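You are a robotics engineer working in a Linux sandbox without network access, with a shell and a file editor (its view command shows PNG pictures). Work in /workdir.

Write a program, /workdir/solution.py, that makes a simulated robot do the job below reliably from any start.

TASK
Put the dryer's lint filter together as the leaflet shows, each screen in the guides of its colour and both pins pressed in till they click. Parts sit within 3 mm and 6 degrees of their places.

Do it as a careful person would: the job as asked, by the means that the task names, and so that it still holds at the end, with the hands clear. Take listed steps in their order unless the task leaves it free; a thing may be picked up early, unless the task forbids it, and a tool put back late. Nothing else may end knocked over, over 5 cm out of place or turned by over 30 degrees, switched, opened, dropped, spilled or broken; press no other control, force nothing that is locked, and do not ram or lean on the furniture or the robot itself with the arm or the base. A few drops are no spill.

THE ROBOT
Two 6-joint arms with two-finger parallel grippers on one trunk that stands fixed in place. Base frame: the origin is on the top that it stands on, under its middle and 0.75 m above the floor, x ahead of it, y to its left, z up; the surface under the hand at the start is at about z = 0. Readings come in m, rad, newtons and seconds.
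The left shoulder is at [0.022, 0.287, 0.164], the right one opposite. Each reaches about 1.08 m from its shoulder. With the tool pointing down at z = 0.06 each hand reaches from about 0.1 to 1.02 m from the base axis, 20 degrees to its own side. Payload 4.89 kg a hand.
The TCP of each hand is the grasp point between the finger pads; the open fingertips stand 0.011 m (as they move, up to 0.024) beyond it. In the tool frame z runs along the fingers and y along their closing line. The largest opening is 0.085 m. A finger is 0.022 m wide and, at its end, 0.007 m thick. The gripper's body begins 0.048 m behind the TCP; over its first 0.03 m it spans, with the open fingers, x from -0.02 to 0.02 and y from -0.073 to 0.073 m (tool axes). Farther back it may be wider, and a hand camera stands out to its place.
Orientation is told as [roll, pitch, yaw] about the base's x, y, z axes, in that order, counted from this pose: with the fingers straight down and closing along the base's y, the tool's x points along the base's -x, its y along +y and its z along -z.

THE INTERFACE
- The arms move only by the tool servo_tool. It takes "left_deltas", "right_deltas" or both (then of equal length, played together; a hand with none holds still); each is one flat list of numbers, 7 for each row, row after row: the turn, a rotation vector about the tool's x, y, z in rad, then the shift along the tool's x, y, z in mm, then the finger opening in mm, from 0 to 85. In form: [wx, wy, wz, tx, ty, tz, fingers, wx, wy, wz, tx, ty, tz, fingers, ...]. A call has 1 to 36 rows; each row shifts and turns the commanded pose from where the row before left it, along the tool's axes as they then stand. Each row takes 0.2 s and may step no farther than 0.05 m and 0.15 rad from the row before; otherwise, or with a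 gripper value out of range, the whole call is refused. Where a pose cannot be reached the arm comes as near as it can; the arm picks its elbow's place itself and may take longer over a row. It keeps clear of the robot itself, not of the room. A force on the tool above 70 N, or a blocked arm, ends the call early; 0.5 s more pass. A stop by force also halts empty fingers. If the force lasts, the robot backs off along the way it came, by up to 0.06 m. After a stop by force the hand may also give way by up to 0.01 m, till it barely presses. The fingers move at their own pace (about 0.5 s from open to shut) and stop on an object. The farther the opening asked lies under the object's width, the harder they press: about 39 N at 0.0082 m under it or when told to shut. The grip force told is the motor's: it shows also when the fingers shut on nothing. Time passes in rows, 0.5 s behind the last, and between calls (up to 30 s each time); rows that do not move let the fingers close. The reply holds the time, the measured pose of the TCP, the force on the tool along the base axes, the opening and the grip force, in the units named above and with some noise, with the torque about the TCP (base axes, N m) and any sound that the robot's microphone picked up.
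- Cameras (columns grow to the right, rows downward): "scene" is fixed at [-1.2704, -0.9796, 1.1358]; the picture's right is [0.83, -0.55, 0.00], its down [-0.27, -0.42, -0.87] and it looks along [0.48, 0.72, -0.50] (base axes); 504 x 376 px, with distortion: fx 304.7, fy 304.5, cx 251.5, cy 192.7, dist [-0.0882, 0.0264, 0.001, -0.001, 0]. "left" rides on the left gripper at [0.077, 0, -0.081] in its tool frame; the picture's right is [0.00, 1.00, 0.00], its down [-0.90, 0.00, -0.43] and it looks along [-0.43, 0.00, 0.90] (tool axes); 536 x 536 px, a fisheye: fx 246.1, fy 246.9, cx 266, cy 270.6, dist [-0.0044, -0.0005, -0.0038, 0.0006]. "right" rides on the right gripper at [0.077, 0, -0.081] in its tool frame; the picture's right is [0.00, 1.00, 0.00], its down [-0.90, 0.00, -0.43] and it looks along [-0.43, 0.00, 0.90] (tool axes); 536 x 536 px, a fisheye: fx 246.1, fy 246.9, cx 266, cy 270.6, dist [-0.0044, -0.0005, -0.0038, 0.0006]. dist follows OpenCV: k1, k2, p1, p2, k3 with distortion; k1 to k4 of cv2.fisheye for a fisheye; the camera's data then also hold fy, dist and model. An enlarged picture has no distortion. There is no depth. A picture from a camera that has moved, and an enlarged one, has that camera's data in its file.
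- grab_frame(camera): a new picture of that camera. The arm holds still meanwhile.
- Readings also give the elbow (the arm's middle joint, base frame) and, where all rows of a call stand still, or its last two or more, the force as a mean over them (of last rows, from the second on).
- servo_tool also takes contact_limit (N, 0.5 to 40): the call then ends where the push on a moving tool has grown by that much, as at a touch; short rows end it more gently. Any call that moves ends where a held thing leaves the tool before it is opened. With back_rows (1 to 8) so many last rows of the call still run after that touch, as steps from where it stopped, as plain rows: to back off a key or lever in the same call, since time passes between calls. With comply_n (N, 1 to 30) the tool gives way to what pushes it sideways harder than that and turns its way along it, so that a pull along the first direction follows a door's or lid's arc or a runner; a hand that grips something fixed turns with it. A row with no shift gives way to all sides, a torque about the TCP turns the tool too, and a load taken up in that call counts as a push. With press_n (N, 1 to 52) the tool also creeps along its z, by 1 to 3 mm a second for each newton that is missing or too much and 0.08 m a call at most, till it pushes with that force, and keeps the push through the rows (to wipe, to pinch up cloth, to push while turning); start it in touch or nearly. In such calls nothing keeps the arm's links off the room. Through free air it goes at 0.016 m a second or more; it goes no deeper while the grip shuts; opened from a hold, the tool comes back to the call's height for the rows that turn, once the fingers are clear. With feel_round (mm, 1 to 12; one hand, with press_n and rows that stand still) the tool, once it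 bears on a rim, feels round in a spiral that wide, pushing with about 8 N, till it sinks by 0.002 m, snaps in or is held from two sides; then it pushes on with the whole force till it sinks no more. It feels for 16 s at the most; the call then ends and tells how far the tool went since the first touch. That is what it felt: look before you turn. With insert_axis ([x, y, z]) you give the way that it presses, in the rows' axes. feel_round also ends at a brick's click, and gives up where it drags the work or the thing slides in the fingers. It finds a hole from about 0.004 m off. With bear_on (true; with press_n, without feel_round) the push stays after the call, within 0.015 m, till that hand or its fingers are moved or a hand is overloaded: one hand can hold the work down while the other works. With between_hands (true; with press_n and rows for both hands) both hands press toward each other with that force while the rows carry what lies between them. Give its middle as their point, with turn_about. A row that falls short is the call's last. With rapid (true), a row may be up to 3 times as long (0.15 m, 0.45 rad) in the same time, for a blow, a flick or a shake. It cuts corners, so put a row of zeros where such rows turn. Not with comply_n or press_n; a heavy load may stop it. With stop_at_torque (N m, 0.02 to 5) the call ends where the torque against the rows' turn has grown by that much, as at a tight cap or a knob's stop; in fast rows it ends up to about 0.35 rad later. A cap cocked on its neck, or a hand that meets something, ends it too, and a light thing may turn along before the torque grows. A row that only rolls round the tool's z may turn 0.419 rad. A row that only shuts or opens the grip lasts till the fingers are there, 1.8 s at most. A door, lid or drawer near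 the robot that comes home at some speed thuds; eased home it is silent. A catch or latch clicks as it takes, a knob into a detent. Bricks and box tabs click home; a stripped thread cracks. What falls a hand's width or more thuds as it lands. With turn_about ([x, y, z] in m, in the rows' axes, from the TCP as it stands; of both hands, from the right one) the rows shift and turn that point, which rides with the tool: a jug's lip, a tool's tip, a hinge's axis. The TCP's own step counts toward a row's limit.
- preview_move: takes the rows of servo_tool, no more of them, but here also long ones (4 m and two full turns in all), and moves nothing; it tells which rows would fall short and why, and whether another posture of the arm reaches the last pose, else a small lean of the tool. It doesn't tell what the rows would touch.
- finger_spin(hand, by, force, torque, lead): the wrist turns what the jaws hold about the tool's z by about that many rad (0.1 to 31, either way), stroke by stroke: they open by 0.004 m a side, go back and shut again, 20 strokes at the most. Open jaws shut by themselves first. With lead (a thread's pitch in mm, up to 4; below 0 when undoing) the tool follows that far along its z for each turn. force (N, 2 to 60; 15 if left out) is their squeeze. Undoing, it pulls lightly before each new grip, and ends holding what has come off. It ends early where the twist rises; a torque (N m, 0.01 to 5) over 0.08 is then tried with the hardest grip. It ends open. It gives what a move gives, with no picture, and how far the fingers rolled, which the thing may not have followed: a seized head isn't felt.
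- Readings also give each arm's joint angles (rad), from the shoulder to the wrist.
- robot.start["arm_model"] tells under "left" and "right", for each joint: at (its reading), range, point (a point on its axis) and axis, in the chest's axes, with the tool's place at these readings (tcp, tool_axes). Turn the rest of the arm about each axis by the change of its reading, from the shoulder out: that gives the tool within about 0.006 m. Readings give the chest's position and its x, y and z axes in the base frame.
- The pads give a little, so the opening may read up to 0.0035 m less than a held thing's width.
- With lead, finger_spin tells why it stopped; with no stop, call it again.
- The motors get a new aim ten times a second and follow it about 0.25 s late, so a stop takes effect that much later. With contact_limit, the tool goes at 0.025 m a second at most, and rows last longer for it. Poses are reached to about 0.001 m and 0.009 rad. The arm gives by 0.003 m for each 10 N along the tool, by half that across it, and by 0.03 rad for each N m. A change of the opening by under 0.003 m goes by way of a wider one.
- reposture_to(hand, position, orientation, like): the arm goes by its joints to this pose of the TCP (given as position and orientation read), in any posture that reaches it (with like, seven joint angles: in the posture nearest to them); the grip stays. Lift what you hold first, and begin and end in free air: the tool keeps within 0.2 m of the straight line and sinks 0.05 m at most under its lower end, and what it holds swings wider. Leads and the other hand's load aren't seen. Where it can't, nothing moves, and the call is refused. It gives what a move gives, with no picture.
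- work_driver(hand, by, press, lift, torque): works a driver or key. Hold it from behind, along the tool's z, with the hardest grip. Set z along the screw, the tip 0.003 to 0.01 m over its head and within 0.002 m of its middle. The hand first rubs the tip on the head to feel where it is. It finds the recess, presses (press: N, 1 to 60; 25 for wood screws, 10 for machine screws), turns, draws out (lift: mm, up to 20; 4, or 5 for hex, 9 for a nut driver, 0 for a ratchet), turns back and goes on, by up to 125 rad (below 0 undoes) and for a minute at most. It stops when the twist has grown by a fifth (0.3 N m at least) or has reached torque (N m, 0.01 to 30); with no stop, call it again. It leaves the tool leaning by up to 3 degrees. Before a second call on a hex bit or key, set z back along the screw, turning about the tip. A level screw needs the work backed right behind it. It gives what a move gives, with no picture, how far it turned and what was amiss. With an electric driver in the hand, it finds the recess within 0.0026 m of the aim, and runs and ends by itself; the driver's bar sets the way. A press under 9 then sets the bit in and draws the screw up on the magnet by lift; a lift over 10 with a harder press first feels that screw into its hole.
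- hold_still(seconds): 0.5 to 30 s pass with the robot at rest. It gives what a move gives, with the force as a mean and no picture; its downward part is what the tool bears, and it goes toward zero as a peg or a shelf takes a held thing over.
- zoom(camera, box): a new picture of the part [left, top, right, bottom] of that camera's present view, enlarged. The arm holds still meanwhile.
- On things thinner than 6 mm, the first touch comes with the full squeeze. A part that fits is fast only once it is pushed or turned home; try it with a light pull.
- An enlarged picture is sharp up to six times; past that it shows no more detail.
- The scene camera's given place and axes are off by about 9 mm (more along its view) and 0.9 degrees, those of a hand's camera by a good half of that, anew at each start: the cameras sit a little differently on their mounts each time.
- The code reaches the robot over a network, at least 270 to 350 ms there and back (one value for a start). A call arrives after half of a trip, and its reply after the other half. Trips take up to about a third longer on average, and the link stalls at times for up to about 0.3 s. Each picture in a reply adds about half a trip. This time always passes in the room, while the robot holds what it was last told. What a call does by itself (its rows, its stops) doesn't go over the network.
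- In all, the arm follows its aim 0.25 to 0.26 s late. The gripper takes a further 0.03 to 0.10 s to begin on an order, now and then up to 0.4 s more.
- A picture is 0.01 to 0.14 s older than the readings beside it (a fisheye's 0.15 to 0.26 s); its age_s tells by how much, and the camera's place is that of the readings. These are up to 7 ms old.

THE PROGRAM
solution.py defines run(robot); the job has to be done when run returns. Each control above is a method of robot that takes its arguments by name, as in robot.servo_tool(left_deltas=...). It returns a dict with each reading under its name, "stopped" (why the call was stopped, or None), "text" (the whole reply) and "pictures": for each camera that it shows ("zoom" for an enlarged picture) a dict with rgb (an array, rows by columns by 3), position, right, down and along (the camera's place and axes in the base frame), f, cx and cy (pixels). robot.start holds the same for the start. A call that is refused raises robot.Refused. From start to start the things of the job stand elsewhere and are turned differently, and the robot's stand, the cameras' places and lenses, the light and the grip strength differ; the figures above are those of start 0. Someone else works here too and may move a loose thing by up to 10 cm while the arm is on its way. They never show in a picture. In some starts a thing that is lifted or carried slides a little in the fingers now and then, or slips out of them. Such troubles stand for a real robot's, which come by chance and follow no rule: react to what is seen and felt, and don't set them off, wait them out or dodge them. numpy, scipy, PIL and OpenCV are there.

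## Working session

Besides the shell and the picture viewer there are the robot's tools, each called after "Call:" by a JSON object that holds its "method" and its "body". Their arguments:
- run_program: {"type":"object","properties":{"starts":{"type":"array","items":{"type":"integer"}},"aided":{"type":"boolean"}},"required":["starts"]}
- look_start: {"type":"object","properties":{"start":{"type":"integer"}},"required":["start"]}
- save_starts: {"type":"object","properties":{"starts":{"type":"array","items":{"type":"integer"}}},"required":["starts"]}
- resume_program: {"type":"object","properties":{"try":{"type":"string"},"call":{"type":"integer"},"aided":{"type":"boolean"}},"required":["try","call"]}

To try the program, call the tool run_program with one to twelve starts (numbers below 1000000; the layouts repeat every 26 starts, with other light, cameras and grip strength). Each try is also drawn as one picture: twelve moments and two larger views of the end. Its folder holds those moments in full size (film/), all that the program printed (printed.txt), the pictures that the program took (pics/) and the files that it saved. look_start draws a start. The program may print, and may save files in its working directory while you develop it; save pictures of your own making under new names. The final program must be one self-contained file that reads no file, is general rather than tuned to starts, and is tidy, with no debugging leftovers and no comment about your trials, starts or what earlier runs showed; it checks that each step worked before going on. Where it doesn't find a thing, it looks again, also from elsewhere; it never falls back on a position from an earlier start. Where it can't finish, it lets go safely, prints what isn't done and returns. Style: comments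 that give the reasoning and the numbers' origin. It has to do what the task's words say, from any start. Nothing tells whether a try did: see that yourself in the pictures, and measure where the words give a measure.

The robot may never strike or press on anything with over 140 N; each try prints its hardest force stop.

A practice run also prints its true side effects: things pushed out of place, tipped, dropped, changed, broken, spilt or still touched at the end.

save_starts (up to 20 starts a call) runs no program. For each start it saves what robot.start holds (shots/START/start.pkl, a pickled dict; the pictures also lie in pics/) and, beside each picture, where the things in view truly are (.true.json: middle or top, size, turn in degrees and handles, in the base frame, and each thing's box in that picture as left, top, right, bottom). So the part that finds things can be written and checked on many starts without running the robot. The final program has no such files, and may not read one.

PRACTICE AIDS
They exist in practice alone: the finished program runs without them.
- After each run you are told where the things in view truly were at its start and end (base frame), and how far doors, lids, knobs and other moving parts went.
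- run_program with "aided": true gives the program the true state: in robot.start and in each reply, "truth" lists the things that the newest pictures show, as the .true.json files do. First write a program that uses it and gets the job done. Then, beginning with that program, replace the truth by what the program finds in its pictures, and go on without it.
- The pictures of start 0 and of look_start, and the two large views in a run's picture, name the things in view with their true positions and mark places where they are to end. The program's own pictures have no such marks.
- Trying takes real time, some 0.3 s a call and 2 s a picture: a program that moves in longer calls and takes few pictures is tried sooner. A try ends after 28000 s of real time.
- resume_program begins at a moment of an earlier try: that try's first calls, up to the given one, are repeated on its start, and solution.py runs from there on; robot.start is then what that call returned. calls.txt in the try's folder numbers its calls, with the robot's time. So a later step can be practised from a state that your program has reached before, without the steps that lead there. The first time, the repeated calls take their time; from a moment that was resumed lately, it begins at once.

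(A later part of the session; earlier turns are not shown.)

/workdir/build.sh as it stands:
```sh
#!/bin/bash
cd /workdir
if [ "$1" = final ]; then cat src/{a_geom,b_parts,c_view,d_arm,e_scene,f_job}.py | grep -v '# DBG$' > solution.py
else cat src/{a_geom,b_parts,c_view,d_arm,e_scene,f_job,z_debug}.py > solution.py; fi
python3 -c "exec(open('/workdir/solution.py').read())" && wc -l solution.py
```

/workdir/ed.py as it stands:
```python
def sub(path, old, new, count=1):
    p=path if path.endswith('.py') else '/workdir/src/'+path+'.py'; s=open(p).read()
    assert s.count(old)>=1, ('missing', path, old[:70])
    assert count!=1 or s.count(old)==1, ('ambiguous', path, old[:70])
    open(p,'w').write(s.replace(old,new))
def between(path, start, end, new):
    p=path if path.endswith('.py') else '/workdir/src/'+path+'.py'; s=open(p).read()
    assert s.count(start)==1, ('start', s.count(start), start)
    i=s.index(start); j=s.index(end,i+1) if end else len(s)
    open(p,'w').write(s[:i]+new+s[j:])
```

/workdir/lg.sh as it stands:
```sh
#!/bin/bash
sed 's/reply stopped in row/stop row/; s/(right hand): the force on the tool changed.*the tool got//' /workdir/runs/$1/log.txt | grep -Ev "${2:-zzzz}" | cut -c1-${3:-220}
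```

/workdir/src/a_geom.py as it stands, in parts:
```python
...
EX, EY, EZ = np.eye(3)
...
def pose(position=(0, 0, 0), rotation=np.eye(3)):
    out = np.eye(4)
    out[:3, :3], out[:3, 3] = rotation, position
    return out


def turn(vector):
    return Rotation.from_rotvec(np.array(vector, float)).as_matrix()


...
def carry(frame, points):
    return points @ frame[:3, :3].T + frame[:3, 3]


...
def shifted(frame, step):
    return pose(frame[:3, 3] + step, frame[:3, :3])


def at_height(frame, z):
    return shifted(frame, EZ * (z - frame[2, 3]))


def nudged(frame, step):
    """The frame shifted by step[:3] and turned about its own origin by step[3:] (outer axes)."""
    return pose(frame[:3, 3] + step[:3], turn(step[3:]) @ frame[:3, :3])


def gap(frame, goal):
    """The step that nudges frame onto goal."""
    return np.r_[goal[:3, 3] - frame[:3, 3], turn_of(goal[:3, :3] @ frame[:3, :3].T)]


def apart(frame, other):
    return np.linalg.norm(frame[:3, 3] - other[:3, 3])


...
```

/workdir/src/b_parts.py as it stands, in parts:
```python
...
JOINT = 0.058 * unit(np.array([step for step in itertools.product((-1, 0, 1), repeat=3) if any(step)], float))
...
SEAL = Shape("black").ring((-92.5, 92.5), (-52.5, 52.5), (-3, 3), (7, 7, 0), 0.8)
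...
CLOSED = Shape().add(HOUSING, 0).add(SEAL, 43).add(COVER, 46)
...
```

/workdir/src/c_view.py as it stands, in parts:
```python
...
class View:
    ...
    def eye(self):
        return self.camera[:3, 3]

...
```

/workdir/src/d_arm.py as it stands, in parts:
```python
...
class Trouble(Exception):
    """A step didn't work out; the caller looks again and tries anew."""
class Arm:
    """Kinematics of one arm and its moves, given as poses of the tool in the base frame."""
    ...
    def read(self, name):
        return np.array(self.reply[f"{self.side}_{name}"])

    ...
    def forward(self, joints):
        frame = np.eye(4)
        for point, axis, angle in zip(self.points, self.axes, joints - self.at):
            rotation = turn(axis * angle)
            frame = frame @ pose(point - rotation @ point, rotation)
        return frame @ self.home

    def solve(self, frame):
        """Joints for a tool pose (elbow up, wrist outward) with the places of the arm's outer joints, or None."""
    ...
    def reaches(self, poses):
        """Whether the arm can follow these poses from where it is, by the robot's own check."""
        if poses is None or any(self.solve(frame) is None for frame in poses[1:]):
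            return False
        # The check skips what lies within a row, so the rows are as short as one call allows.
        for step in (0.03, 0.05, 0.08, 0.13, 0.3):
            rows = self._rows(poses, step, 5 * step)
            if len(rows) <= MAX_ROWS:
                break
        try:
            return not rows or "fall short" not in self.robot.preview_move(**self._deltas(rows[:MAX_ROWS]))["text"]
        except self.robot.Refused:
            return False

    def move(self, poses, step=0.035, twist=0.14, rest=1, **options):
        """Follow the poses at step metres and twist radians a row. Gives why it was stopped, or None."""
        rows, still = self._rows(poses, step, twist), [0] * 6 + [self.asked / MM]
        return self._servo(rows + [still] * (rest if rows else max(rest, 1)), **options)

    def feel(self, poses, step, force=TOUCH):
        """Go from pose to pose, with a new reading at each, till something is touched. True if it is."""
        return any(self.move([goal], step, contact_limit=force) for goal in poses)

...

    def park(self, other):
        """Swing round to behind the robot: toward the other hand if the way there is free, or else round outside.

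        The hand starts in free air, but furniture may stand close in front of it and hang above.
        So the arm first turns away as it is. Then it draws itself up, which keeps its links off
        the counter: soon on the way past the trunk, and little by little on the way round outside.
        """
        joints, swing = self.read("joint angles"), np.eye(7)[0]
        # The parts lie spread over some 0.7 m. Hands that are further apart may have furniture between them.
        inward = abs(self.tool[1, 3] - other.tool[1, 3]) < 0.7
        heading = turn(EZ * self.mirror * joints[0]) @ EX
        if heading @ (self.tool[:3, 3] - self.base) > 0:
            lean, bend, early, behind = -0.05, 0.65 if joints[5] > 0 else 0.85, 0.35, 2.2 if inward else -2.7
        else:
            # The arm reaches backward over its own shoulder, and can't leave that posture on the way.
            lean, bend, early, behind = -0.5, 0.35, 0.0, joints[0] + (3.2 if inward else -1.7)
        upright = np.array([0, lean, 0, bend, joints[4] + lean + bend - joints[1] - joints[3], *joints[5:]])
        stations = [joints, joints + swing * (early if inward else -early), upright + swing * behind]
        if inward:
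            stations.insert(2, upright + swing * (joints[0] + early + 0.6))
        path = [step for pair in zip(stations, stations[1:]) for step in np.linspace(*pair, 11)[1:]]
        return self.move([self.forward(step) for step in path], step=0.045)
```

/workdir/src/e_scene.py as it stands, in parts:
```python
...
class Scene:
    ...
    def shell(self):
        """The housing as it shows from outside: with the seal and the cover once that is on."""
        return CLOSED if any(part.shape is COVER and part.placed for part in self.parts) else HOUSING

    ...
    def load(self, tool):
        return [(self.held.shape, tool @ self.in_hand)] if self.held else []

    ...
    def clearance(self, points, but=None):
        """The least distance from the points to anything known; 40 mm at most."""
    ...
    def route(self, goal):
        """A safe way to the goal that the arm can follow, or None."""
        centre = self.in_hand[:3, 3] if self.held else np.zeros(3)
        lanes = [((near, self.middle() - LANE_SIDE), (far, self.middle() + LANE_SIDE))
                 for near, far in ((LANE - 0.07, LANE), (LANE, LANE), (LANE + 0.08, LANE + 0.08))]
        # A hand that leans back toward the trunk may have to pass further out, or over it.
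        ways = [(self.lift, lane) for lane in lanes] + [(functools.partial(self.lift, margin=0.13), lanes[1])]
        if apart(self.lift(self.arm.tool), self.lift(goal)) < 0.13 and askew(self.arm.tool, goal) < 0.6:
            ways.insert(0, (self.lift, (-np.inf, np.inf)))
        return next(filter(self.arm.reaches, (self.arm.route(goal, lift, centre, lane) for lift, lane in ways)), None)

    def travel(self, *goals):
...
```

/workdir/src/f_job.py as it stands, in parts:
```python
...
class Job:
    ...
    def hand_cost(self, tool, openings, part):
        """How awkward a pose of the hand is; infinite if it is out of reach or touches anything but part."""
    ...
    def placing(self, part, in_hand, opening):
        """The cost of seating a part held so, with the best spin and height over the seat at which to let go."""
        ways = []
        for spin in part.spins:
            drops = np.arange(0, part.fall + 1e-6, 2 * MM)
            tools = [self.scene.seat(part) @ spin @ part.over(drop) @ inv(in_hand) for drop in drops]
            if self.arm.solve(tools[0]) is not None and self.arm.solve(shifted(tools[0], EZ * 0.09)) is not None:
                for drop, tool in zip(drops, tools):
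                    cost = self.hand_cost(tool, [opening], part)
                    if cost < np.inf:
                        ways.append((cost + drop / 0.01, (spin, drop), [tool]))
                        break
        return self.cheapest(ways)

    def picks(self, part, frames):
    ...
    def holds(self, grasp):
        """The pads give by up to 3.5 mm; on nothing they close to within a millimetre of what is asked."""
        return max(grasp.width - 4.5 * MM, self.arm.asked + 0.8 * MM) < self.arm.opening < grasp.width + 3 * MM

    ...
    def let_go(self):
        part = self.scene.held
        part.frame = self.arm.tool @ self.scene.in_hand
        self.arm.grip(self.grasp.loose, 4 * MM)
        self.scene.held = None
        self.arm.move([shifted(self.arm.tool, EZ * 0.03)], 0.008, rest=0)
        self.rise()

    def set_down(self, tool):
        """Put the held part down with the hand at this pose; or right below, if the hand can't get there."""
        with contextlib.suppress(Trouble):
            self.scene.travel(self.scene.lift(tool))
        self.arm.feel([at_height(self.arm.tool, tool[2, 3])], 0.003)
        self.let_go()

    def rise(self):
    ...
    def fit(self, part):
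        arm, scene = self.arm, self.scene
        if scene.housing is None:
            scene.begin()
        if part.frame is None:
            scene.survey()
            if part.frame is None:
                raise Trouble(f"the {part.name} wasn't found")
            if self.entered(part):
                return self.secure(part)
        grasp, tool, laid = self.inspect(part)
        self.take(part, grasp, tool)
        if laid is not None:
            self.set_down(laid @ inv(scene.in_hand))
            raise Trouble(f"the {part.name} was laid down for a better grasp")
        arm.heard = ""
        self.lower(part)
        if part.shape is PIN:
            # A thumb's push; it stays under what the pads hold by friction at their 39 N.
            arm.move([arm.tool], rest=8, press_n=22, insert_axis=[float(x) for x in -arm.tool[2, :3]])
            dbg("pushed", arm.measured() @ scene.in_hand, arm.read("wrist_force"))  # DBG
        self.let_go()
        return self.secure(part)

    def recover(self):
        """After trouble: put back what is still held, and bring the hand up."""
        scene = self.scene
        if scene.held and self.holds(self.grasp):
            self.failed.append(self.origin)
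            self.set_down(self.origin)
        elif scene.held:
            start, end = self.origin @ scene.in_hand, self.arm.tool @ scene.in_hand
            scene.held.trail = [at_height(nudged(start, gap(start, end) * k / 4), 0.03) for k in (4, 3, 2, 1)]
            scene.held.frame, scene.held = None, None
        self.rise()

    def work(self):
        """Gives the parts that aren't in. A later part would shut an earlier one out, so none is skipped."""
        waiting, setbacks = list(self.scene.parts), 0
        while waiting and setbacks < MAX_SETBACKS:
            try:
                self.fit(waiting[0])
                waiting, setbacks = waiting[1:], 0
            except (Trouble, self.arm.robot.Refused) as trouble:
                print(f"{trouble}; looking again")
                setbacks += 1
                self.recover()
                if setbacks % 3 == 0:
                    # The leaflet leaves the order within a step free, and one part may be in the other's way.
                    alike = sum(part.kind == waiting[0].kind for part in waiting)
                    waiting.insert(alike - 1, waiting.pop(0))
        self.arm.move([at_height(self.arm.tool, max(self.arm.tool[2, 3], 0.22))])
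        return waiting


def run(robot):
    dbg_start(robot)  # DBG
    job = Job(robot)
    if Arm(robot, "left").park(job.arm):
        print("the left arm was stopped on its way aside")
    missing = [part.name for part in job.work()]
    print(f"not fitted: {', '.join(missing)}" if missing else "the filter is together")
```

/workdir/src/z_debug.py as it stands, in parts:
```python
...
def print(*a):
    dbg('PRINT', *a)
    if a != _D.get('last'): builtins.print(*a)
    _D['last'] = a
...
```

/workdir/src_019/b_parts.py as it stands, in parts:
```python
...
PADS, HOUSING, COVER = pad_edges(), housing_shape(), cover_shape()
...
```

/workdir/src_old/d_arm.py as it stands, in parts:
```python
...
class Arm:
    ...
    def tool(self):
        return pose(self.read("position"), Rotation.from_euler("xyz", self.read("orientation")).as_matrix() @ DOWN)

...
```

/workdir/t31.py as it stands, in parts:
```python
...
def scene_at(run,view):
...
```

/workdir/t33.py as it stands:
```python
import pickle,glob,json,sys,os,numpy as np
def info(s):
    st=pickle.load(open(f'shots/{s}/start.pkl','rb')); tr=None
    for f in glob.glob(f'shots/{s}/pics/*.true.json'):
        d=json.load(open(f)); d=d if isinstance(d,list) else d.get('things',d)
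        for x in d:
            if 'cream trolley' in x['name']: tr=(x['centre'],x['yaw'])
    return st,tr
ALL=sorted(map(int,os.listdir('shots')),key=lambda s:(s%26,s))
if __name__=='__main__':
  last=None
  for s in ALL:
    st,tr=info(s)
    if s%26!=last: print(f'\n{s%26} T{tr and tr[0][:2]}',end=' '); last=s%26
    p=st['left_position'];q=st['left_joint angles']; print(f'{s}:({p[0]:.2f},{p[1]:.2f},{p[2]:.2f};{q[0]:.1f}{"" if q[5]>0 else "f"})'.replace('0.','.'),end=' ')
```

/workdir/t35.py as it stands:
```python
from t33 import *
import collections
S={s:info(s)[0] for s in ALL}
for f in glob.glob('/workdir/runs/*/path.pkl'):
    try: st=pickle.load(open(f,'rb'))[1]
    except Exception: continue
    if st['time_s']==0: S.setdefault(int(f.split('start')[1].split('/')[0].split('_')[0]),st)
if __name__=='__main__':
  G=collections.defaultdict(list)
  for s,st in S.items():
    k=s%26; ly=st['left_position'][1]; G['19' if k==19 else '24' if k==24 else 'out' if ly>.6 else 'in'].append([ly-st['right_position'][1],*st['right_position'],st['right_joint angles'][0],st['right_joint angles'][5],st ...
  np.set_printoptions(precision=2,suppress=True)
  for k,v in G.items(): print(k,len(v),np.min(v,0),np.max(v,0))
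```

```bash
cd /workdir && cat > /tmp/e.py <<'E'
from ed import *
between('d_arm','    def park(self, other):',None,'''    def way_aside(self, other):
        """Joint angles on the way to behind the robot: past the other hand and the trunk, or else round outside.

        The hand starts in free air, but furniture may stand close beside it and hang over the counter.
        So the arm first turns away as it is, and only draws itself up once it no longer points ahead.
        """
        joints = self.read("joint angles")

        def posture(swing, lean=joints[1], bend=joints[3]):
            return [swing, lean, 0, bend, joints[4] + lean + bend - joints[1] - joints[3], *joints[5:]]

        # Shoulder and elbow for the hand about 0.35 m from the foot, low and high, for either set of the wrist.
        low, high = ((-0.42, 1.93), (-0.05, 0.65)) if joints[5] > 0 else ((0.2, 1.3), (-0.05, 0.85))
        # The parts lie spread over some 0.7 m. Hands that are further apart may have furniture between them.
        inward = abs(self.tool[1, 3] - other.tool[1, 3]) < 0.7
        if turn(EZ * self.mirror * joints[0]) @ EX @ (self.tool[:3, 3] - self.base) < 0:
            # The arm reaches backward over its own shoulder, and can't leave that posture on the way.
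            stations = [posture(joints[0] + swing, -0.5, 0.35) for swing in ((0.6, 3.2) if inward else (-1.7,))]
        elif inward:
            away = joints[0] + 0.35
            side = max(away, 0.6)
            stations = [posture(away), posture(side, *low), posture(side + 0.6, *high), posture(2.2, *high)]
        else:
            stations = [posture(joints[0] - 0.35), posture(-2.7, *high)]
        return [step for pair in zip([joints, *stations], stations) for step in np.linspace(*pair, 11)[1:]]

    def park(self, other):
        """Get out of the other arm's way. Where something stops it, it backs off from that. True if it got there."""
        path = [self.forward(joints) for joints in self.way_aside(other)]
        if not self.move(path, step=0.045):
            return True
        reached = np.argmin([apart(self.tool, frame) for frame in path])
        self.move(path[:reached][:-4:-1])
        return False

''')
sub('f_job','''    if Arm(robot, "left").park(job.arm):''','''    if not Arm(robot, "left").park(job.arm):''')
E
python3 -c "import sys; sys.path.insert(0,'.'); exec(open('/tmp/e.py').read())" && cat > t37.py <<'E'
from t35 import *
for f in ('a_geom','b_parts','c_view','d_arm'): exec(open(f'/workdir/src/{f}.py').read())
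np.set_printoptions(precision=3,suppress=True,linewidth=200)
class R:
    def __init__(s,st): s.start=st
def body(a,j):
    F=np.eye(4); P=[]
    for p,ax,an in zip(a.points,a.axes,j-a.at):
        P.append(carry(F,p)); r=turn(ax*an); F=F@pose(p-r@p,r)
    T=F@a.home; hand=carry(T,-EZ*a.length)
    pts=[(P[3],.07),(P[4],.06),(P[5],.06),(hand,.06),(carry(T,-EZ*.15),.045),(carry(T,[.07,0,-.09]@np.eye(3)),.035),(carry(T,[0,.05,-.05]@np.eye(3)),.025),(carry(T,[0,-.05,-.05]@np.eye(3)),.025),(carry(T,[0,.045,0]@np.eye(3)),.012),(carry(T,[0,-.045,0]@np.eye(3)),.012)]
    return np.array([p for p,_ in pts]),np.array([r for _,r in pts])
G=collections.defaultdict(list)
for s,st in S.items():
    a,b=Arm(R(st),'left'),Arm(R(st),'right'); k=s%26; xs=.36 if k==19 else .41
    Q,rq=body(b,b.read('joint angles')); m=[]
    for j in a.way_aside(b):
        P,r=body(a,j)
        shelf=(np.hypot(np.maximum(xs-P[:,0],0),np.maximum(.845-P[:,2],0))-r).min()
        arm=(np.linalg.norm(P[:,None]-Q,axis=-1)-r[:,None]-rq).min(); pole=(np.hypot(P[:,0],P[:,1])-r).min()
        m.append([shelf,arm,pole,(P[:,2]-r).min()])
    q=st['left_joint angles']; ly=st['left_position'][1]
    G['19' if k==19 else '24' if k==24 else 'out' if ly>.6 else 'back' if q[0]<-1.5 else 'flip' if q[5]<0 else 'in'].append(np.min(m,0))
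for k,v in G.items(): print(k,len(v),np.min(v,0),np.max(v,0))
a=Arm(R(S[12]),'left'); print([a.forward(np.array(j))[:3,3] for j in a.way_aside(Arm(R(S[12]),'right'))[9::10]])
a=Arm(R(S[64]),'left'); print([a.forward(np.array(j))[:3,3] for j in a.way_aside(Arm(R(S[64]),'right'))[9::10]])
E
python3 t37.py
```

```text
in 68 [0.158 0.07  0.014 0.244] [0.181 0.341 0.036 0.322]
out 19 [0.178 0.512 0.327 0.259] [0.248 0.643 0.349 0.353]
flip 4 [0.098 0.115 0.02  0.352] [0.117 0.185 0.029 0.354]
back 3 [0.083 0.156 0.056 0.185] [0.085 0.265 0.063 0.187]
19 16 [0.112 0.065 0.035 0.245] [0.112 0.254 0.036 0.322]
24 15 [0.151 0.63  0.354 0.26 ] [0.151 0.63  0.355 0.26 ]
[array([0.247, 0.07 , 0.364]), array([0.248, 0.069, 0.366]), array([-0.033,  0.234,  0.62 ]), array([-0.142,  0.37 ,  0.62 ])]
[array([0.248, 0.047, 0.445]), array([0.235, 0.061, 0.366]), array([-0.04 ,  0.236,  0.619]), array([-0.143,  0.369,  0.619])]
```

```bash
cd /workdir && grep -l "leant\|blocked\|struck\|bump\|ram" runs/*/log.txt | tr '\n' ' '; echo; grep -h "  reply" runs/01[89]*/log.txt runs/02*/log.txt | sed 's/^.*  reply //; s/<.*//; s/[-0-9.]\+/N/g' | sort | uniq -c | sort -rn | cut -c1-330 | head -40
```

```text
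runs/009_start0/log.txt runs/009_start1/log.txt runs/010_start0/log.txt runs/010_start1/log.txt runs/011_start0/log.txt runs/011_start1/log.txt runs/011_start2/log.txt runs/011_start4/log.txt runs/012_start3/log.txt runs/012_start6/log.txt runs/013_start15/log.txt runs/013_start19/log.txt runs/013_start22/log.txt runs/013_start24/log.txt runs/013_start3/log.txt runs/013_start38/log.txt runs/013_start6/log.txt runs/013_start7/log.txt runs/014_start10/log.txt runs/014_start11/log.txt runs/014_start13/log.txt runs/014_start14/log.txt runs/014_start15/log.txt runs/014_start17/log.txt runs/014_start21/log.txt runs/014_start24/log.txt runs/014_start38/log.txt runs/014_start5/log.txt runs/014_start8/log.txt runs/014_start9/log.txt runs/018_start31/log.txt runs/018_start34/log.txt runs/018_start36/log.txt runs/018_start43/log.txt runs/018_start47/log.txt runs/018_start50/log.txt runs/018_start64/log.txt runs/019_start16/log.txt runs/019_start20/log.txt runs/019_start23/log.txt runs/019_start25/log.txt runs/019_start27/log.txt runs/019_start30/log.txt runs/019_start37/log.txt runs/019_start76/log.txt runs/021_start28/log.txt runs/021_start39/log.txt runs/021_start44/log.txt runs/021_start52/log.txt runs/021_start58/log.txt runs/021_start61/log.txt runs/023_start102/log.txt runs/023_start32/log.txt runs/023_start33/log.txt runs/023_start35/log.txt runs/023_start51/log.txt runs/023_start65/log.txt runs/023_start74/log.txt runs/023_start90/log.txt runs/024_start53/log.txt runs/024_start54/log.txt runs/024_start56/log.txt runs/024_start57/log.txt runs/024_start60/log.txt runs/024_start62/log.txt runs/024_start63/log.txt runs/024_start66/log.txt runs/025_start68/log.txt runs/025_start70/log.txt runs/025_start71/log.txt runs/025_start75/log.txt runs/025_start79/log.txt runs/025_start82/log.txt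 runs/025_start86/log.txt runs/025_start88/log.txt runs/029_start113/log.txt runs/029_start129/log.txt runs/029_start168/log.txt runs/029_start227/log.txt runs/029_start253/log.txt runs/029_start357/log.txt runs/029_start55/log.txt runs/029_start97/log.txt 
    757 stopped in row N (right hand): the force on the tool changed by as much as was asked; the commanded pose now lies on the row's line, as far along as the tool got 
    166 the left forearm leant on something, up to N N 
    108 the left wrist leant on something, up to N N 
     79 heard: snap 
     28 heard: thud 
     20 stopped in row N (right hand): the held thing left the tool; the commanded pose is now the measured one 
      9 heard: snap / stopped in row N (right hand): the force on the tool changed by as much as was asked; the commanded pose now lies on the row's line, as far along as the tool got 
      6 the left forearm leant on something, up to N N / stopped in row N (right hand): the force on the tool changed by as much as was asked; the commanded pose now lies on the row's line, as far along as the tool got 
      3 heard: thud / stopped in row N (right hand): the held thing left the tool; the commanded pose is now the measured one 
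      2 the left forearm leant on something, up to N N / stopped in row N (left hand): the arm was blocked (forearm on something outside); the commanded pose is now the measured one 
      2 right hand out of reach, approached as far as the arm can: row N (row N: the arm would meet the robot's body; short by N m and N rad) 
      1 the right upper arm leant on something, up to N N 
      1 the right forearm leant on something, up to N N / stopped in row N (right hand): the arm was blocked (forearm on something outside); the commanded pose is now the measured one 
      1 the left wrist leant on something, up to N N / stopped in row N (left hand): the arm was blocked (hand on something outside); the commanded pose is now the measured one 
      1 heard: thud, thud 
```

```bash
cd /workdir && grep "right [a-z ]*leant\|out of reach" runs/*/log.txt | cut -c1-330; for r in 024_start66 025_start68; do ./lg.sh $r 'survey|board|follow|truth|preview' 200 | grep -B7 -A3 "leant"; echo; done
```

```text
runs/018_start50/log.txt:146.2 v15 c72   reply right hand out of reach, approached as far as the arm can: row 27 (row 27: the arm would meet the robot's body; short by 0.006 m and 0.0 rad) <109.7 -294.9 133.7|176.8 -29.5 -75.0> [0.40 0.90 0.20] [-0.01 0.02 -0.02]
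runs/018_start50/log.txt:170.3 v17 c117   reply right hand out of reach, approached as far as the arm can: row 1 (row 1: the arm would meet the robot's body; short by 0.028 m and 0.0 rad) <98.6 -289.8 135.8|-176.2 30.0 104.8> [0.00 -0.10 -0.10] [0.02 0.01 0.01]
runs/019_start76/log.txt:542.9 v67 c447   reply the right upper arm leant on something, up to 9 N <281.1 -378.1 144.2|179.9 15.5 -49.4> [0.20 0.10 -2.90] [-0.08 -0.20 0.02]
runs/024_start54/log.txt:1510.6 v120 c1461   reply the right forearm leant on something, up to 78 N / stopped in row 6 (right hand): the arm was blocked (forearm on something outside); the commanded pose is now the measured one <310.5 116.6 50.9|-179.5 -45.4 9.3> [-1.00 0.20 0.90] [0.02 -0.01 0.02]
```

```bash
cd /workdir && for r in 019_start76 024_start54; do ./lg.sh $r 'survey|board|follow|truth|preview' 230 | grep -B6 -A4 "leant"; echo; done; cat audit.py | head -50
```

```text
499.8 v63 c411 seated seal frame [-0.13 1.03 0.14 -7.59 7.88 0.75] 0.916 (0.916 0.744 0.32 0.335 0.325 0.285 0.671 0.576 0.599)
499.8 v63 c418 plan 1.97 (0.014 <386.4 -648.2 64.9|175.8 15.1 89.2>)
510.9 v65 c424 inspect cover <390.9 -654.1 8.3|-0.4 -0.1 90.0> 0.929 0.902
510.9 v65 c431 plan 1.87 (0.014 <390.9 -647.7 66.1|180.0 15.0 90.0>)
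526.0 v65 c437 gripped 0.0139 [-0.82 -0.32 -0.48 -8.19 -3.88 6.90]
539.0 v66 c444 hold [0.50 -0.67 0.33 1.62 3.21 -2.66] (0.913 0.913) 0.0139 
542.9 v67 c447   reply the right upper arm leant on something, up to 9 N <281.1 -378.1 144.2|179.9 15.5 -49.4> [0.20 0.10 -2.90] [-0.08 -0.20 0.02]
544.9 v68 c449 hold [0.04 -0.52 -0.66 -0.49 3.39 6.25] (0.416 0.413) 0.0139 
554.3 v68 c454   stop row 2  <281.0 -378.0 104.0|179.9 15.4 -48.9> [-0.60 -0.40 1.00] [0.10 0.01 0.03]
554.3 v68 c454 lowered 1.29 0 [0.00 0.00] [0.01 -0.69 -1.29 3.46 2.74 3.27]
572.9 v69 c464 seated cover [-0.36 -0.32 -0.32 -1.36 6.38 -12] 0.909 (0.909 0.541 0.902 0.893 0.799 0.826)

1452.8 v115 c1424 gripped 0.0209 [0.11 0.74 0.49 -0.20 -1.99 0.23]
1458.3 v115 c1428 DROP pin 2 0.00411 <250.6 114.7 161.1|180.0 0.2 -88.8> 0.0124
1458.3 v115 c1428 PRINT the hand didn't arrive (test drop); looking again
1473.7 v118 c1444 plan 7.89 (0.021 <308.5 118.3 26.2|-180.0 -45.0 10.4> None)
1495.1 v120 c1451 inspect pin <330.3 123.1 12.7|41.9 -88.7 -32.1> 0.957 0.969
1495.1 v120 c1456 plan 7.48 (0.021 <309.3 119.5 28.8|-180.0 -45.0 9.9> None)
1510.6 v120 c1461   reply the right forearm leant on something, up to 78 N / stopped in row 6 (right hand): the arm was blocked (forearm on something outside); the commanded pose is now the measured one <310.5 116.6 50.9|-179.5 -4
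1511.8 v120 c1462 PRINT something is in the way at the pin; looking again
1515.4 v120 c1499 plan 10.3 (0.021 <332.4 123.5 31.9|-180.0 -30.0 -170.1> <350.1 124.7 10.5|-30.0 -90.0 0.0>)
1544.1 v122 c1505 inspect pin <330.8 122.9 10.1|-82.1 -86.0 91.8> 0.966 0.984
1544.1 v122 c1540 plan 10.1 (0.021 <333.1 123.3 29.2|-180.0 -30.5 -170.3> <350.1 124.7 10.5|-30.0 -90.0 0.0>)

import sys,pickle,re,ast
for f in ('a_geom','b_parts','d_arm'): exec(open(f'/workdir/src/{f}.py').read())
lay={};k=None
for l in open('/workdir/lay.txt'):
    if l.startswith('=='): k=int(l.split()[1]); lay[k]={}
    else:
        m=re.match(r'\s+(.*?) (\[.*?\]) (\[.*?\]) (\S+)',l)
        if m: lay[k][m[1]]=(ast.literal_eval(m[2]),ast.literal_eval(m[3]),float(m[4]))
def obstacles(k):
    L=lay[k]; out={}
    c,s,y=L['lint filter leaflet']; F=pose([c[0],c[1],0],turn(EZ*np.radians(y+90)))
    out['leaflet']=(Shape().box((0,6),(-210,210),(0,305),edges=None),F@pose([-.0965,0,0],turn(EY*np.radians(30))))
    c,s,y=L.get('cream trolley',([0.488,0.125,0.382],0,-90))
    out['trolley']=(Shape().box((-188,188),(-118,118),(0,724),edges=None),pose([c[0],c[1],0],turn(EZ*np.radians(y+90))))
    out['trunk']=(Shape().post(0,(0,500),50),np.eye(4))
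    return out
class R: pass
for run in sys.argv[1:]:
    path,start=pickle.load(open(f'/workdir/{run}/path.pkl','rb')); r=R(); r.start=start; arm=Arm(r,'right')
    obs=obstacles(int(run.strip('/').split('start')[1])%26); worst={}
    for t,side,poses,op,held in path:
        if side!='right' or t<12: continue
        for a,b in zip(poses,poses[1:]):
            g=gap(a,b); n=int(max(np.linalg.norm(g[:3])/.02,np.linalg.norm(g[3:])/.15))+1
            for s in np.arange(1,n+1)/n:
                T=nudged(a,g*s); P={'hand':np.vstack([carry(T,BULK),carry(T,gripper(round(op,2)).corners)])}
                so=arm.solve(T)
                if so: P['wrist']=(so[1][:,None]+JOINT).reshape(-1,3)
                if held: P['load']=carry(T@held[1],{'cover':COVER,'blue':FOAM,'black':SEAL,'red':PIN}.get(held[0],FOAM).edges[:,:3])
                for on,(sh,F) in obs.items():
                    for pn,p in P.items():
                        d=sh.distance(carry(inv(F),p)).min()
                        if d<worst.get(on,(9,))[0]: worst[on]=(d,pn,t,np.round(T[:3,3],2))
    print(run[5:],' | '.join(f'{k} {v[0]*1e3:.0f} {v[1]} t{v[2]:.0f} {v[3]}' for k,v in worst.items()))
```

```bash
cd /workdir && grep -n "JOINT\|wrist - " src_023/*.py | cut -c1-200; cat > t38.py <<'E'
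from t31 import *
job,p=scene_at('024_start54',120); sc=job.scene
T=P('310.5 116.6 50.9|-179.5 -45.4 9.3'); j,w=job.arm.solve(T); print(j,w,fmt(sc.housing),sc.shell() is CLOSED)
for k in range(3): print(k,sc.clearance(w[k]+JOINT,p))
print('cost',job.hand_cost(P('309.3 119.5 28.8|-180.0 -45.0 9.9'),[.037,.021],p))
import glob
class R: pass
def body(a,j):
    F=np.eye(4); Q=[]
    for p,ax,an in zip(a.points,a.axes,j-a.at):
        Q.append(carry(F,p)); r=turn(ax*an); F=F@pose(p-r@p,r)
    return Q
def seg(p,a,b):
    t=np.clip((p-a)@(b-a)/((b-a)@(b-a)),0,1); return np.linalg.norm(p-a-t[:,None]*(b-a),axis=1).min()
for f in sorted(glob.glob('runs/01[3-9]*/path.pkl')+glob.glob('runs/02*/path.pkl')):
    path,start=pickle.load(open(f,'rb')); r=R(); r.start=start; arm=Arm(r,'right'); worst=(9,)
    for t,side,poses,op,held in path:
        if side!='right' or not held or held[0] not in('cover','black'): continue
        for a,b in zip(poses,poses[1:]):
            g=gap(a,b); n=int(max(np.linalg.norm(g[:3])/.02,np.linalg.norm(g[3:])/.15))+1
            for s in np.arange(1,n+1)/n:
                T=nudged(a,g*s); so=arm.solve(T)
                if not so: continue
                Q=body(arm,so[0]); L=carry(T@held[1],{'cover':COVER,'black':SEAL}[held[0]].edges[:,:3])
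                d=min(seg(L,Q[0],Q[1]),seg(L,Q[1],Q[3]),seg(L,arm.base,Q[0]))
                if d<worst[0]: worst=(round(d,3),held[0],round(t),fmt(T),np.round(Q[1],3))
    if worst[0]<.13: print(f.split('/')[1],worst)
E
timeout 570 python3 t38.py 2>&1 | grep -v Gimbal
```

```text
src_023/b_parts.py:92:JOINT = 0.058 * unit(np.array([step for step in itertools.product((-1, 0, 1), repeat=3) if any(step)], float))
src_023/d_arm.py:59:        far, high = (wrist - self.points[0]) @ ahead, wrist[2] - self.points[1, 2]
src_023/d_arm.py:73:        return joints, np.array([hand, wrist, wrist - 1.1 * self.offset * across])
src_023/f_job.py:28:        bulk = np.vstack([carry(tool, BULK), (wrist[:, None] + JOINT).reshape(-1, 3)])
[ 1.  1.  0.  2.  3.  2. -2.] [[ 0.  0.  0.]
 [ 0.  0.  0.]
 [ 0. -0.  0.]] <227 -19 0|0 0 167> True
0 0.04
1 0.014147511605519067
2 0.023560762891214202
cost 2.3433425096361837
014_start15 (np.float64(0.094), 'cover', 484, '<268 -306 151|179 -4 -174>', array([ 0., -0.,  0.]))
014_start9 (np.float64(0.122), 'cover', 465, '<253 -261 143|-180 0 -133>', array([ 0., -0.,  0.]))
018_start50 (np.float64(0.079), 'black', 522, '<317 -442 125|176 0 40>', array([ 0., -0.,  0.]))
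019_start76 (np.float64(0.077), 'cover', 543, '<281 -379 146|180 16 -49>', array([ 0., -0.,  0.]))
023_start102 (np.float64(0.08), 'black', 612, '<317 -458 124|-176 1 -147>', array([ 0., -0.,  0.]))
025_start71 (np.float64(0.111), 'black', 628, '<193 -162 59|-180 -0 -180>', array([-0., -0.,  0.]))
029_start113 (np.float64(0.129), 'black', 381, '<254 -227 59|-180 -0 175>', array([ 0., -0.,  0.]))
029_start227 (np.float64(0.112), 'black', 450, '<193 -163 113|-180 0 1>', array([-0., -0.,  0.]))
029_start253 (np.float64(0.111), 'black', 527, '<194 -163 57|180 0 0>', array([-0., -0.,  0.]))
029_start357 (np.float64(0.112), 'black', 447, '<193 -163 113|180 0 -180>', array([-0., -0.,  0.]))
029_start97 (np.float64(0.112), 'black', 435, '<194 -164 73|180 0 1>', array([-0., -0.,  0.]))
```

```bash
cd /workdir && cat > /tmp/e.py <<'E'
from ed import *
sub('d_arm','''        return joints, np.array([hand, wrist, wrist - 1.1 * self.offset * across])
''','''        return joints, np.vstack([hand, np.linspace(wrist, wrist - 1.1 * self.offset * across, 3)])

    def crowding(self, frame, load):
        """A cost for the points of a load (tool frame) coming within 30 mm of the arm's foot and shoulder."""
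        solved = self.solve(frame)
        if solved is None:
            return 0.0
        side = turn(self.axes[0] * (solved[0][0] - self.at[0])) @ (self.points[1] - self.points[0])
        # Both are 120 mm thick, and the shoulder's cap stands out a little past the upper arm.
        balls = self.points[0] + [-0.06 * EZ, 0 * side, 0.6 * side, 1.15 * side]
        room = np.linalg.norm(carry(frame, load)[:, None] - balls, axis=-1).min() - 0.06
        return (max(0, 0.03 - room) / 0.01) ** 2
''')
sub('e_scene','''        return next(filter(self.arm.reaches, (self.arm.route(goal, lift, centre, lane) for lift, lane in ways)), None)
''','''        routes = filter(None, (self.arm.route(goal, lift, centre, lane) for lift, lane in ways))
        if self.held:
            load = carry(self.in_hand, self.held.shape.edges[:, :3])
            routes = sorted(routes, key=lambda route: round(max(self.arm.crowding(tool, load) for tool in route)))
        return next(filter(self.arm.reaches, routes), None)
''')
sub('d_arm','''        if poses is None or any(''','''        if any(''')
sub('f_job','''            if self.arm.solve(tools[0]) is not None and self.arm.solve(shifted(tools[0], EZ * 0.09)) is not None:
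                for drop, tool in zip(drops, tools):
                    cost = self.hand_cost(tool, [opening], part)
                    if cost < np.inf:
                        ways.append((cost + drop / 0.01, (spin, drop), [tool]))
                        break
''','''            if self.arm.solve(tools[0]) is not None and self.arm.solve(shifted(tools[0], EZ * 0.09)) is not None:
                crowding = self.arm.crowding(shifted(tools[0], EZ * 0.05), carry(in_hand, part.shape.edges[:, :3]))
                for drop, tool in zip(drops, tools):
                    cost = self.hand_cost(tool, [opening], part)
                    if cost < np.inf:
                        ways.append((cost + crowding + drop / 0.01, (spin, drop), [tool]))
                        break
''')
E
python3 -c "import sys; sys.path.insert(0,'.'); exec(open('/tmp/e.py').read())"; grep -n "reaches" src/*.py; cat sim.py
```

```text
src/c_view.py:185:def refine(views, shape, frame, slack, reaches=(3, 2, 1.2, 0.8, 0.8), others=(), pivot=None):
src/c_view.py:189:    the axes of pivot, or else the base's axes through the shape. reaches (mm) is the search width
src/c_view.py:196:    for reach in np.array(reaches) * MM:
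src/d_arm.py:143:    def reaches(self, poses):
src/d_arm.py:192:            # The arm reaches backward over its own shoulder, and can't leave that posture on the way.
src/e_scene.py:110:        return next(filter(self.arm.reaches, routes), None)
src/z_debug.py:51:def refine(views, shape, frame, slack, reaches=(3, 2, 1.2, 0.8, 0.8), others=(), pivot=None):
src/z_debug.py:52:    out = _refine(views, shape, frame, slack, reaches, others, pivot)
# planning-only dry run over all layouts with the true places
import sys,pickle,re,ast,time,json,glob
for f in ('a_geom','b_parts','c_view','d_arm','e_scene','f_job'): exec(open(f'/workdir/src/{f}.py').read())
np.set_printoptions(precision=2,suppress=True,linewidth=200)
LOG=[]
def dbg(*a): LOG.append(a)
def dbg_reply(a): pass
lay={}
for l in open('lay.txt'):
    if l.startswith('=='): k=int(l.split()[1]); lay[k]=[]
    else:
        m=re.match(r'\s+(.*?) (\[.*?\]) (\[.*?\]) (\S+) (\d*)',l)
        if m: lay[k].append((m[1],np.array(ast.literal_eval(m[2])),float(m[4]),float(m[5] or 0)))
class Fake:
    class Refused(Exception): pass
    start=pickle.load(open('runs/014_start10/path.pkl','rb'))[1]
    def preview_move(self,**k): return {'text':''}
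def sim(k,jitter=0,seed=0):
    rnd=np.random.default_rng(seed); job=Job(Fake()); sc=job.scene; arm=job.arm; L=lay[k]
    get=lambda n:[x for x in L if n in x[0]]
    F=lambda x:pose(x[1],turn(EZ*np.radians(x[2]))@turn(EY*np.radians(90 if x[3]>45 else 0)))
    sc.housing=at_height(F(get('housing')[0]),0); lf=get('leaflet')[0]
    LF=pose([*lf[1][:2],0],turn(EZ*np.radians(lf[2]+90)))@pose([-.0965,0,0],LEAFLET_LEAN); sc.leaflet=LF
    obs={'leaflet':(Shape().box((0,6),(-210,210),(0,305),edges=None),LF),'trunk':(Shape().post(0,(0,120),50).post(-55,(0,700),25),np.eye(4))}
    t=(get('cream trolley') or [(0,[.488,lf[1][1]+.507],-90)])[0]
    obs['trolley']=(Shape().box((-188,188),(-118,118),(0,724),edges=None),pose([*t[1][:2],0],turn(EZ*np.radians(t[2]+90))))
    used=[]
    for p in sc.parts:
        c=[x for x in get(p.name.split()[0]) if not any(x is u for u in used)]
        c.sort(key=lambda x:np.linalg.norm(x[1]-sc.housing[:3,3]))
        if c: used.append(c[0]); p.frame=F(c[0]) if p.shape is not COVER else at_height(F(c[0]),BOARD)
    sc.mark_free(); arm.tool=sc.stations(0)[2]; worst={}; notes=[]
    def move(poses,*a,**kw):
        for a,b in zip([arm.tool,*poses],poses):
            g=gap(a,b); n=int(max(np.linalg.norm(g[:3])/.02,np.linalg.norm(g[3:])/.15))+1
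            for s in np.arange(1,n+1)/n:
                T=nudged(a,g*s); P={'hand':np.vstack([carry(T,BULK),carry(T,gripper(round(arm.asked,2)).corners)])}; so=arm.solve(T)
                if so: P['wrist']=(so[1][:,None]+JOINT).reshape(-1,3)
                if sc.held: P['load']=carry(T@sc.in_hand,sc.held.shape.edges[:,:3])
                for on,(sh,G) in obs.items():
                    for pn,q in P.items():
                        d=sh.distance(carry(inv(G),q)).min()
                        if d<worst.get(on,(9,))[0]: worst[on]=(d,pn,p.name[:5],np.round(T[:3,3],2))
        arm.tool=poses[-1]
    arm.move=move; job.check_hold=lambda:0; job.sees_housing=lambda:True; tp=0
    for p in sc.parts:
        if p.frame is not None:
            t0=time.time(); way=job.plan(p,p.frame); tp=max(tp,time.time()-t0)
            if way is None: notes.append(p.name+' NOWAY')
            else:
                g,tool,laid=way; lean=np.degrees(np.arccos(min(1,-tool[2,2])))
                notes.append(f'{p.name[:2]}{LOG[-1][1]:.1f}'+(f'/{lean:.0f}' if lean>1 else '')+('W' if g.width>.07 else ''))
                hover=sc.lift(tool); inward=unit(np.array([LANE,sc.middle(),hover[2,3]])-hover[:3,3]); arm.asked=.085
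                try:
                    sc.travel(shifted(hover,.095*inward+.02*EZ),hover); sc.travel(shifted(hover,.02*inward),hover); arm.asked=g.wide; move([hover,tool])
                    sc.held,sc.in_hand,job.grasp,job.origin=p,inv(g.tool),g,tool
                    spin,drop=job.bring(p); move([job.goal(spin,drop)]); sc.held=None; arm.asked=.085
                    if drop: notes[-1]+=f'd{drop*1e3:.0f}'
                    along=p.seat[0,3]; sc.travel(*map(sc.lift,sc.upright(along-np.sign(along)*.02,z=.15)+sc.upright(along,0,.15,False)))
                except Trouble as e: notes.append(str(e)); sc.held=None
        p.frame,p.placed=sc.seat(p),True
    print(k,' '.join(notes),f'{tp:.1f}s |',' | '.join(f'{n} {v[0]*1e3:.0f} {v[1]} {v[2]} {v[3]}' for n,v in worst.items() if v[0]<.03))
if __name__=='__main__':
    for k in map(int,sys.argv[1:] or range(26)): sim(k)
```

```bash
cd /workdir && python3 - <<'E'
s=open('sim.py').read()
s=s.replace("                for on,(sh,G) in obs.items():\n","""                if sc.held:
                    d=.03-.01*arm.crowding(T,carry(sc.in_hand,sc.held.shape.edges[:,:3]))**.5
                    if d<worst.get('sh'+p.name[:2],(9,))[0]: worst['sh'+p.name[:2]]=(d,'',p.name[:5],np.round(T[:3,3],2))
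                for on,(sh,G) in obs.items():
""")
open('sim.py','w').write(s)
E
python3 sim.py 24 19 15 9 2>&1 | grep -v Gimbal
```

```text
24 fo1.0/15 fo3.6Wd4 or0.9 gr1.0 pu0.9 se2.5d16 co1.9 pi1.7/15 1.8s | trolley 26 hand green [ 0.36 -0.09  0.11] | shse 24  seal  [ 0.32 -0.44  0.12]
19 fo0.3 fo3.6 or1.0 gr4.5 pu1.1 se2.7d16 co0.0 pi1.2 pi0.9 2.8s | trunk 25 wrist pin [0.08 0.09 0.14]
15 fo0.1 fo9.2/25Wd16 or0.8 gr1.1 pu0.8 se2.8d16 co1.5 pi0.8 pi1.8/15 1.9s | leaflet 29 load cover [ 0.4  -0.28  0.14] | trolley 14 load foam  [0.25 0.36 0.04]
9 fo0.1 fo1.0 or0.9 gr3.9 pu1.0 se2.5d16 co0.1 pi1.1 pi1.8/15 2.0s | leaflet 14 hand pin [0.44 0.21 0.07] | trolley 26 hand green [0.36 0.26 0.11]
```

```bash
cd /workdir && cat > /tmp/e.py <<'E'
from ed import *
sub('f_job','''        self.arm.feel([at_height(self.arm.tool, tool[2, 3])], 0.003)
        self.let_go()
''','''        if self.holds(self.grasp):
            self.arm.feel([at_height(self.arm.tool, tool[2, 3])], 0.003)
            self.let_go()
''')
sub('f_job','''            raise Trouble(f"the {part.name} was laid down for a better grasp")
''','''            raise Trouble(f"the {part.name} " + ("slipped out" if scene.held else "was laid down for a better grasp"))
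''')
sub('f_job','''        elif scene.held:
''','''        if scene.held:
''')
sub('f_job','''                self.recover()
''','''                with contextlib.suppress(self.arm.robot.Refused):
                    self.recover()
''')
E
python3 -c "import sys; sys.path.insert(0,'.'); exec(open('/tmp/e.py').read())"; ./build.sh; python3 - <<'E'
import sys; sys.path.insert(0,'.')
from t35 import *
print([(s,S[s]['left_position'],S[s]['right_position']) for s in S if s%26==19])
E
```

```text
1932 solution.py
[(19, [0.3487, 0.322, 0.361], [0.4695, -0.0705, 0.2712]), (45, [0.3475, 0.323, 0.3497], [0.4747, -0.0044, 0.2576]), (71, [0.4645, 0.451, 0.2583], [0.4703, -0.064, 0.257]), (97, [0.4692, 0.4461, 0.2773], [0.6278, -0.1138, 0.2643]), (123, [0.4222, 0.3696, 0.3063], [0.4745, 0.0027, 0.3261]), (149, [0.4962, 0.3719, 0.296], [0.5552, -0.0807, 0.3145]), (175, [0.333, 0.3385, 0.3313], [0.5599, -0.0385, 0.3107]), (201, [0.4679, 0.3911, 0.2751], [0.3883, -0.0069, 0.3646]), (227, [0.3929, 0.4008, 0.306], [0.4737, -0.0318, 0.272]), (253, [0.4836, 0.3514, 0.2576], [0.5543, -0.0885, 0.3008]), (279, [0.4264, 0.3646, 0.3289], [0.4717, -0.0548, 0.2711]), (305, [0.4383, 0.3502, 0.3453], [0.6006, -0.0875, 0.3054]), (331, [0.5024, 0.4092, 0.287], [0.5564, -0.0717, 0.346]), (357, [0.5417, 0.4378, 0.2578], [0.4664, -0.0883, 0.3591]), (383, [0.3351, 0.3362, 0.3324], [0.4737, -0.0295, 0.3618]), (409, [0.3282, 0.343, 0.3633], [0.557, -0.0613, 0.2774])]
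```

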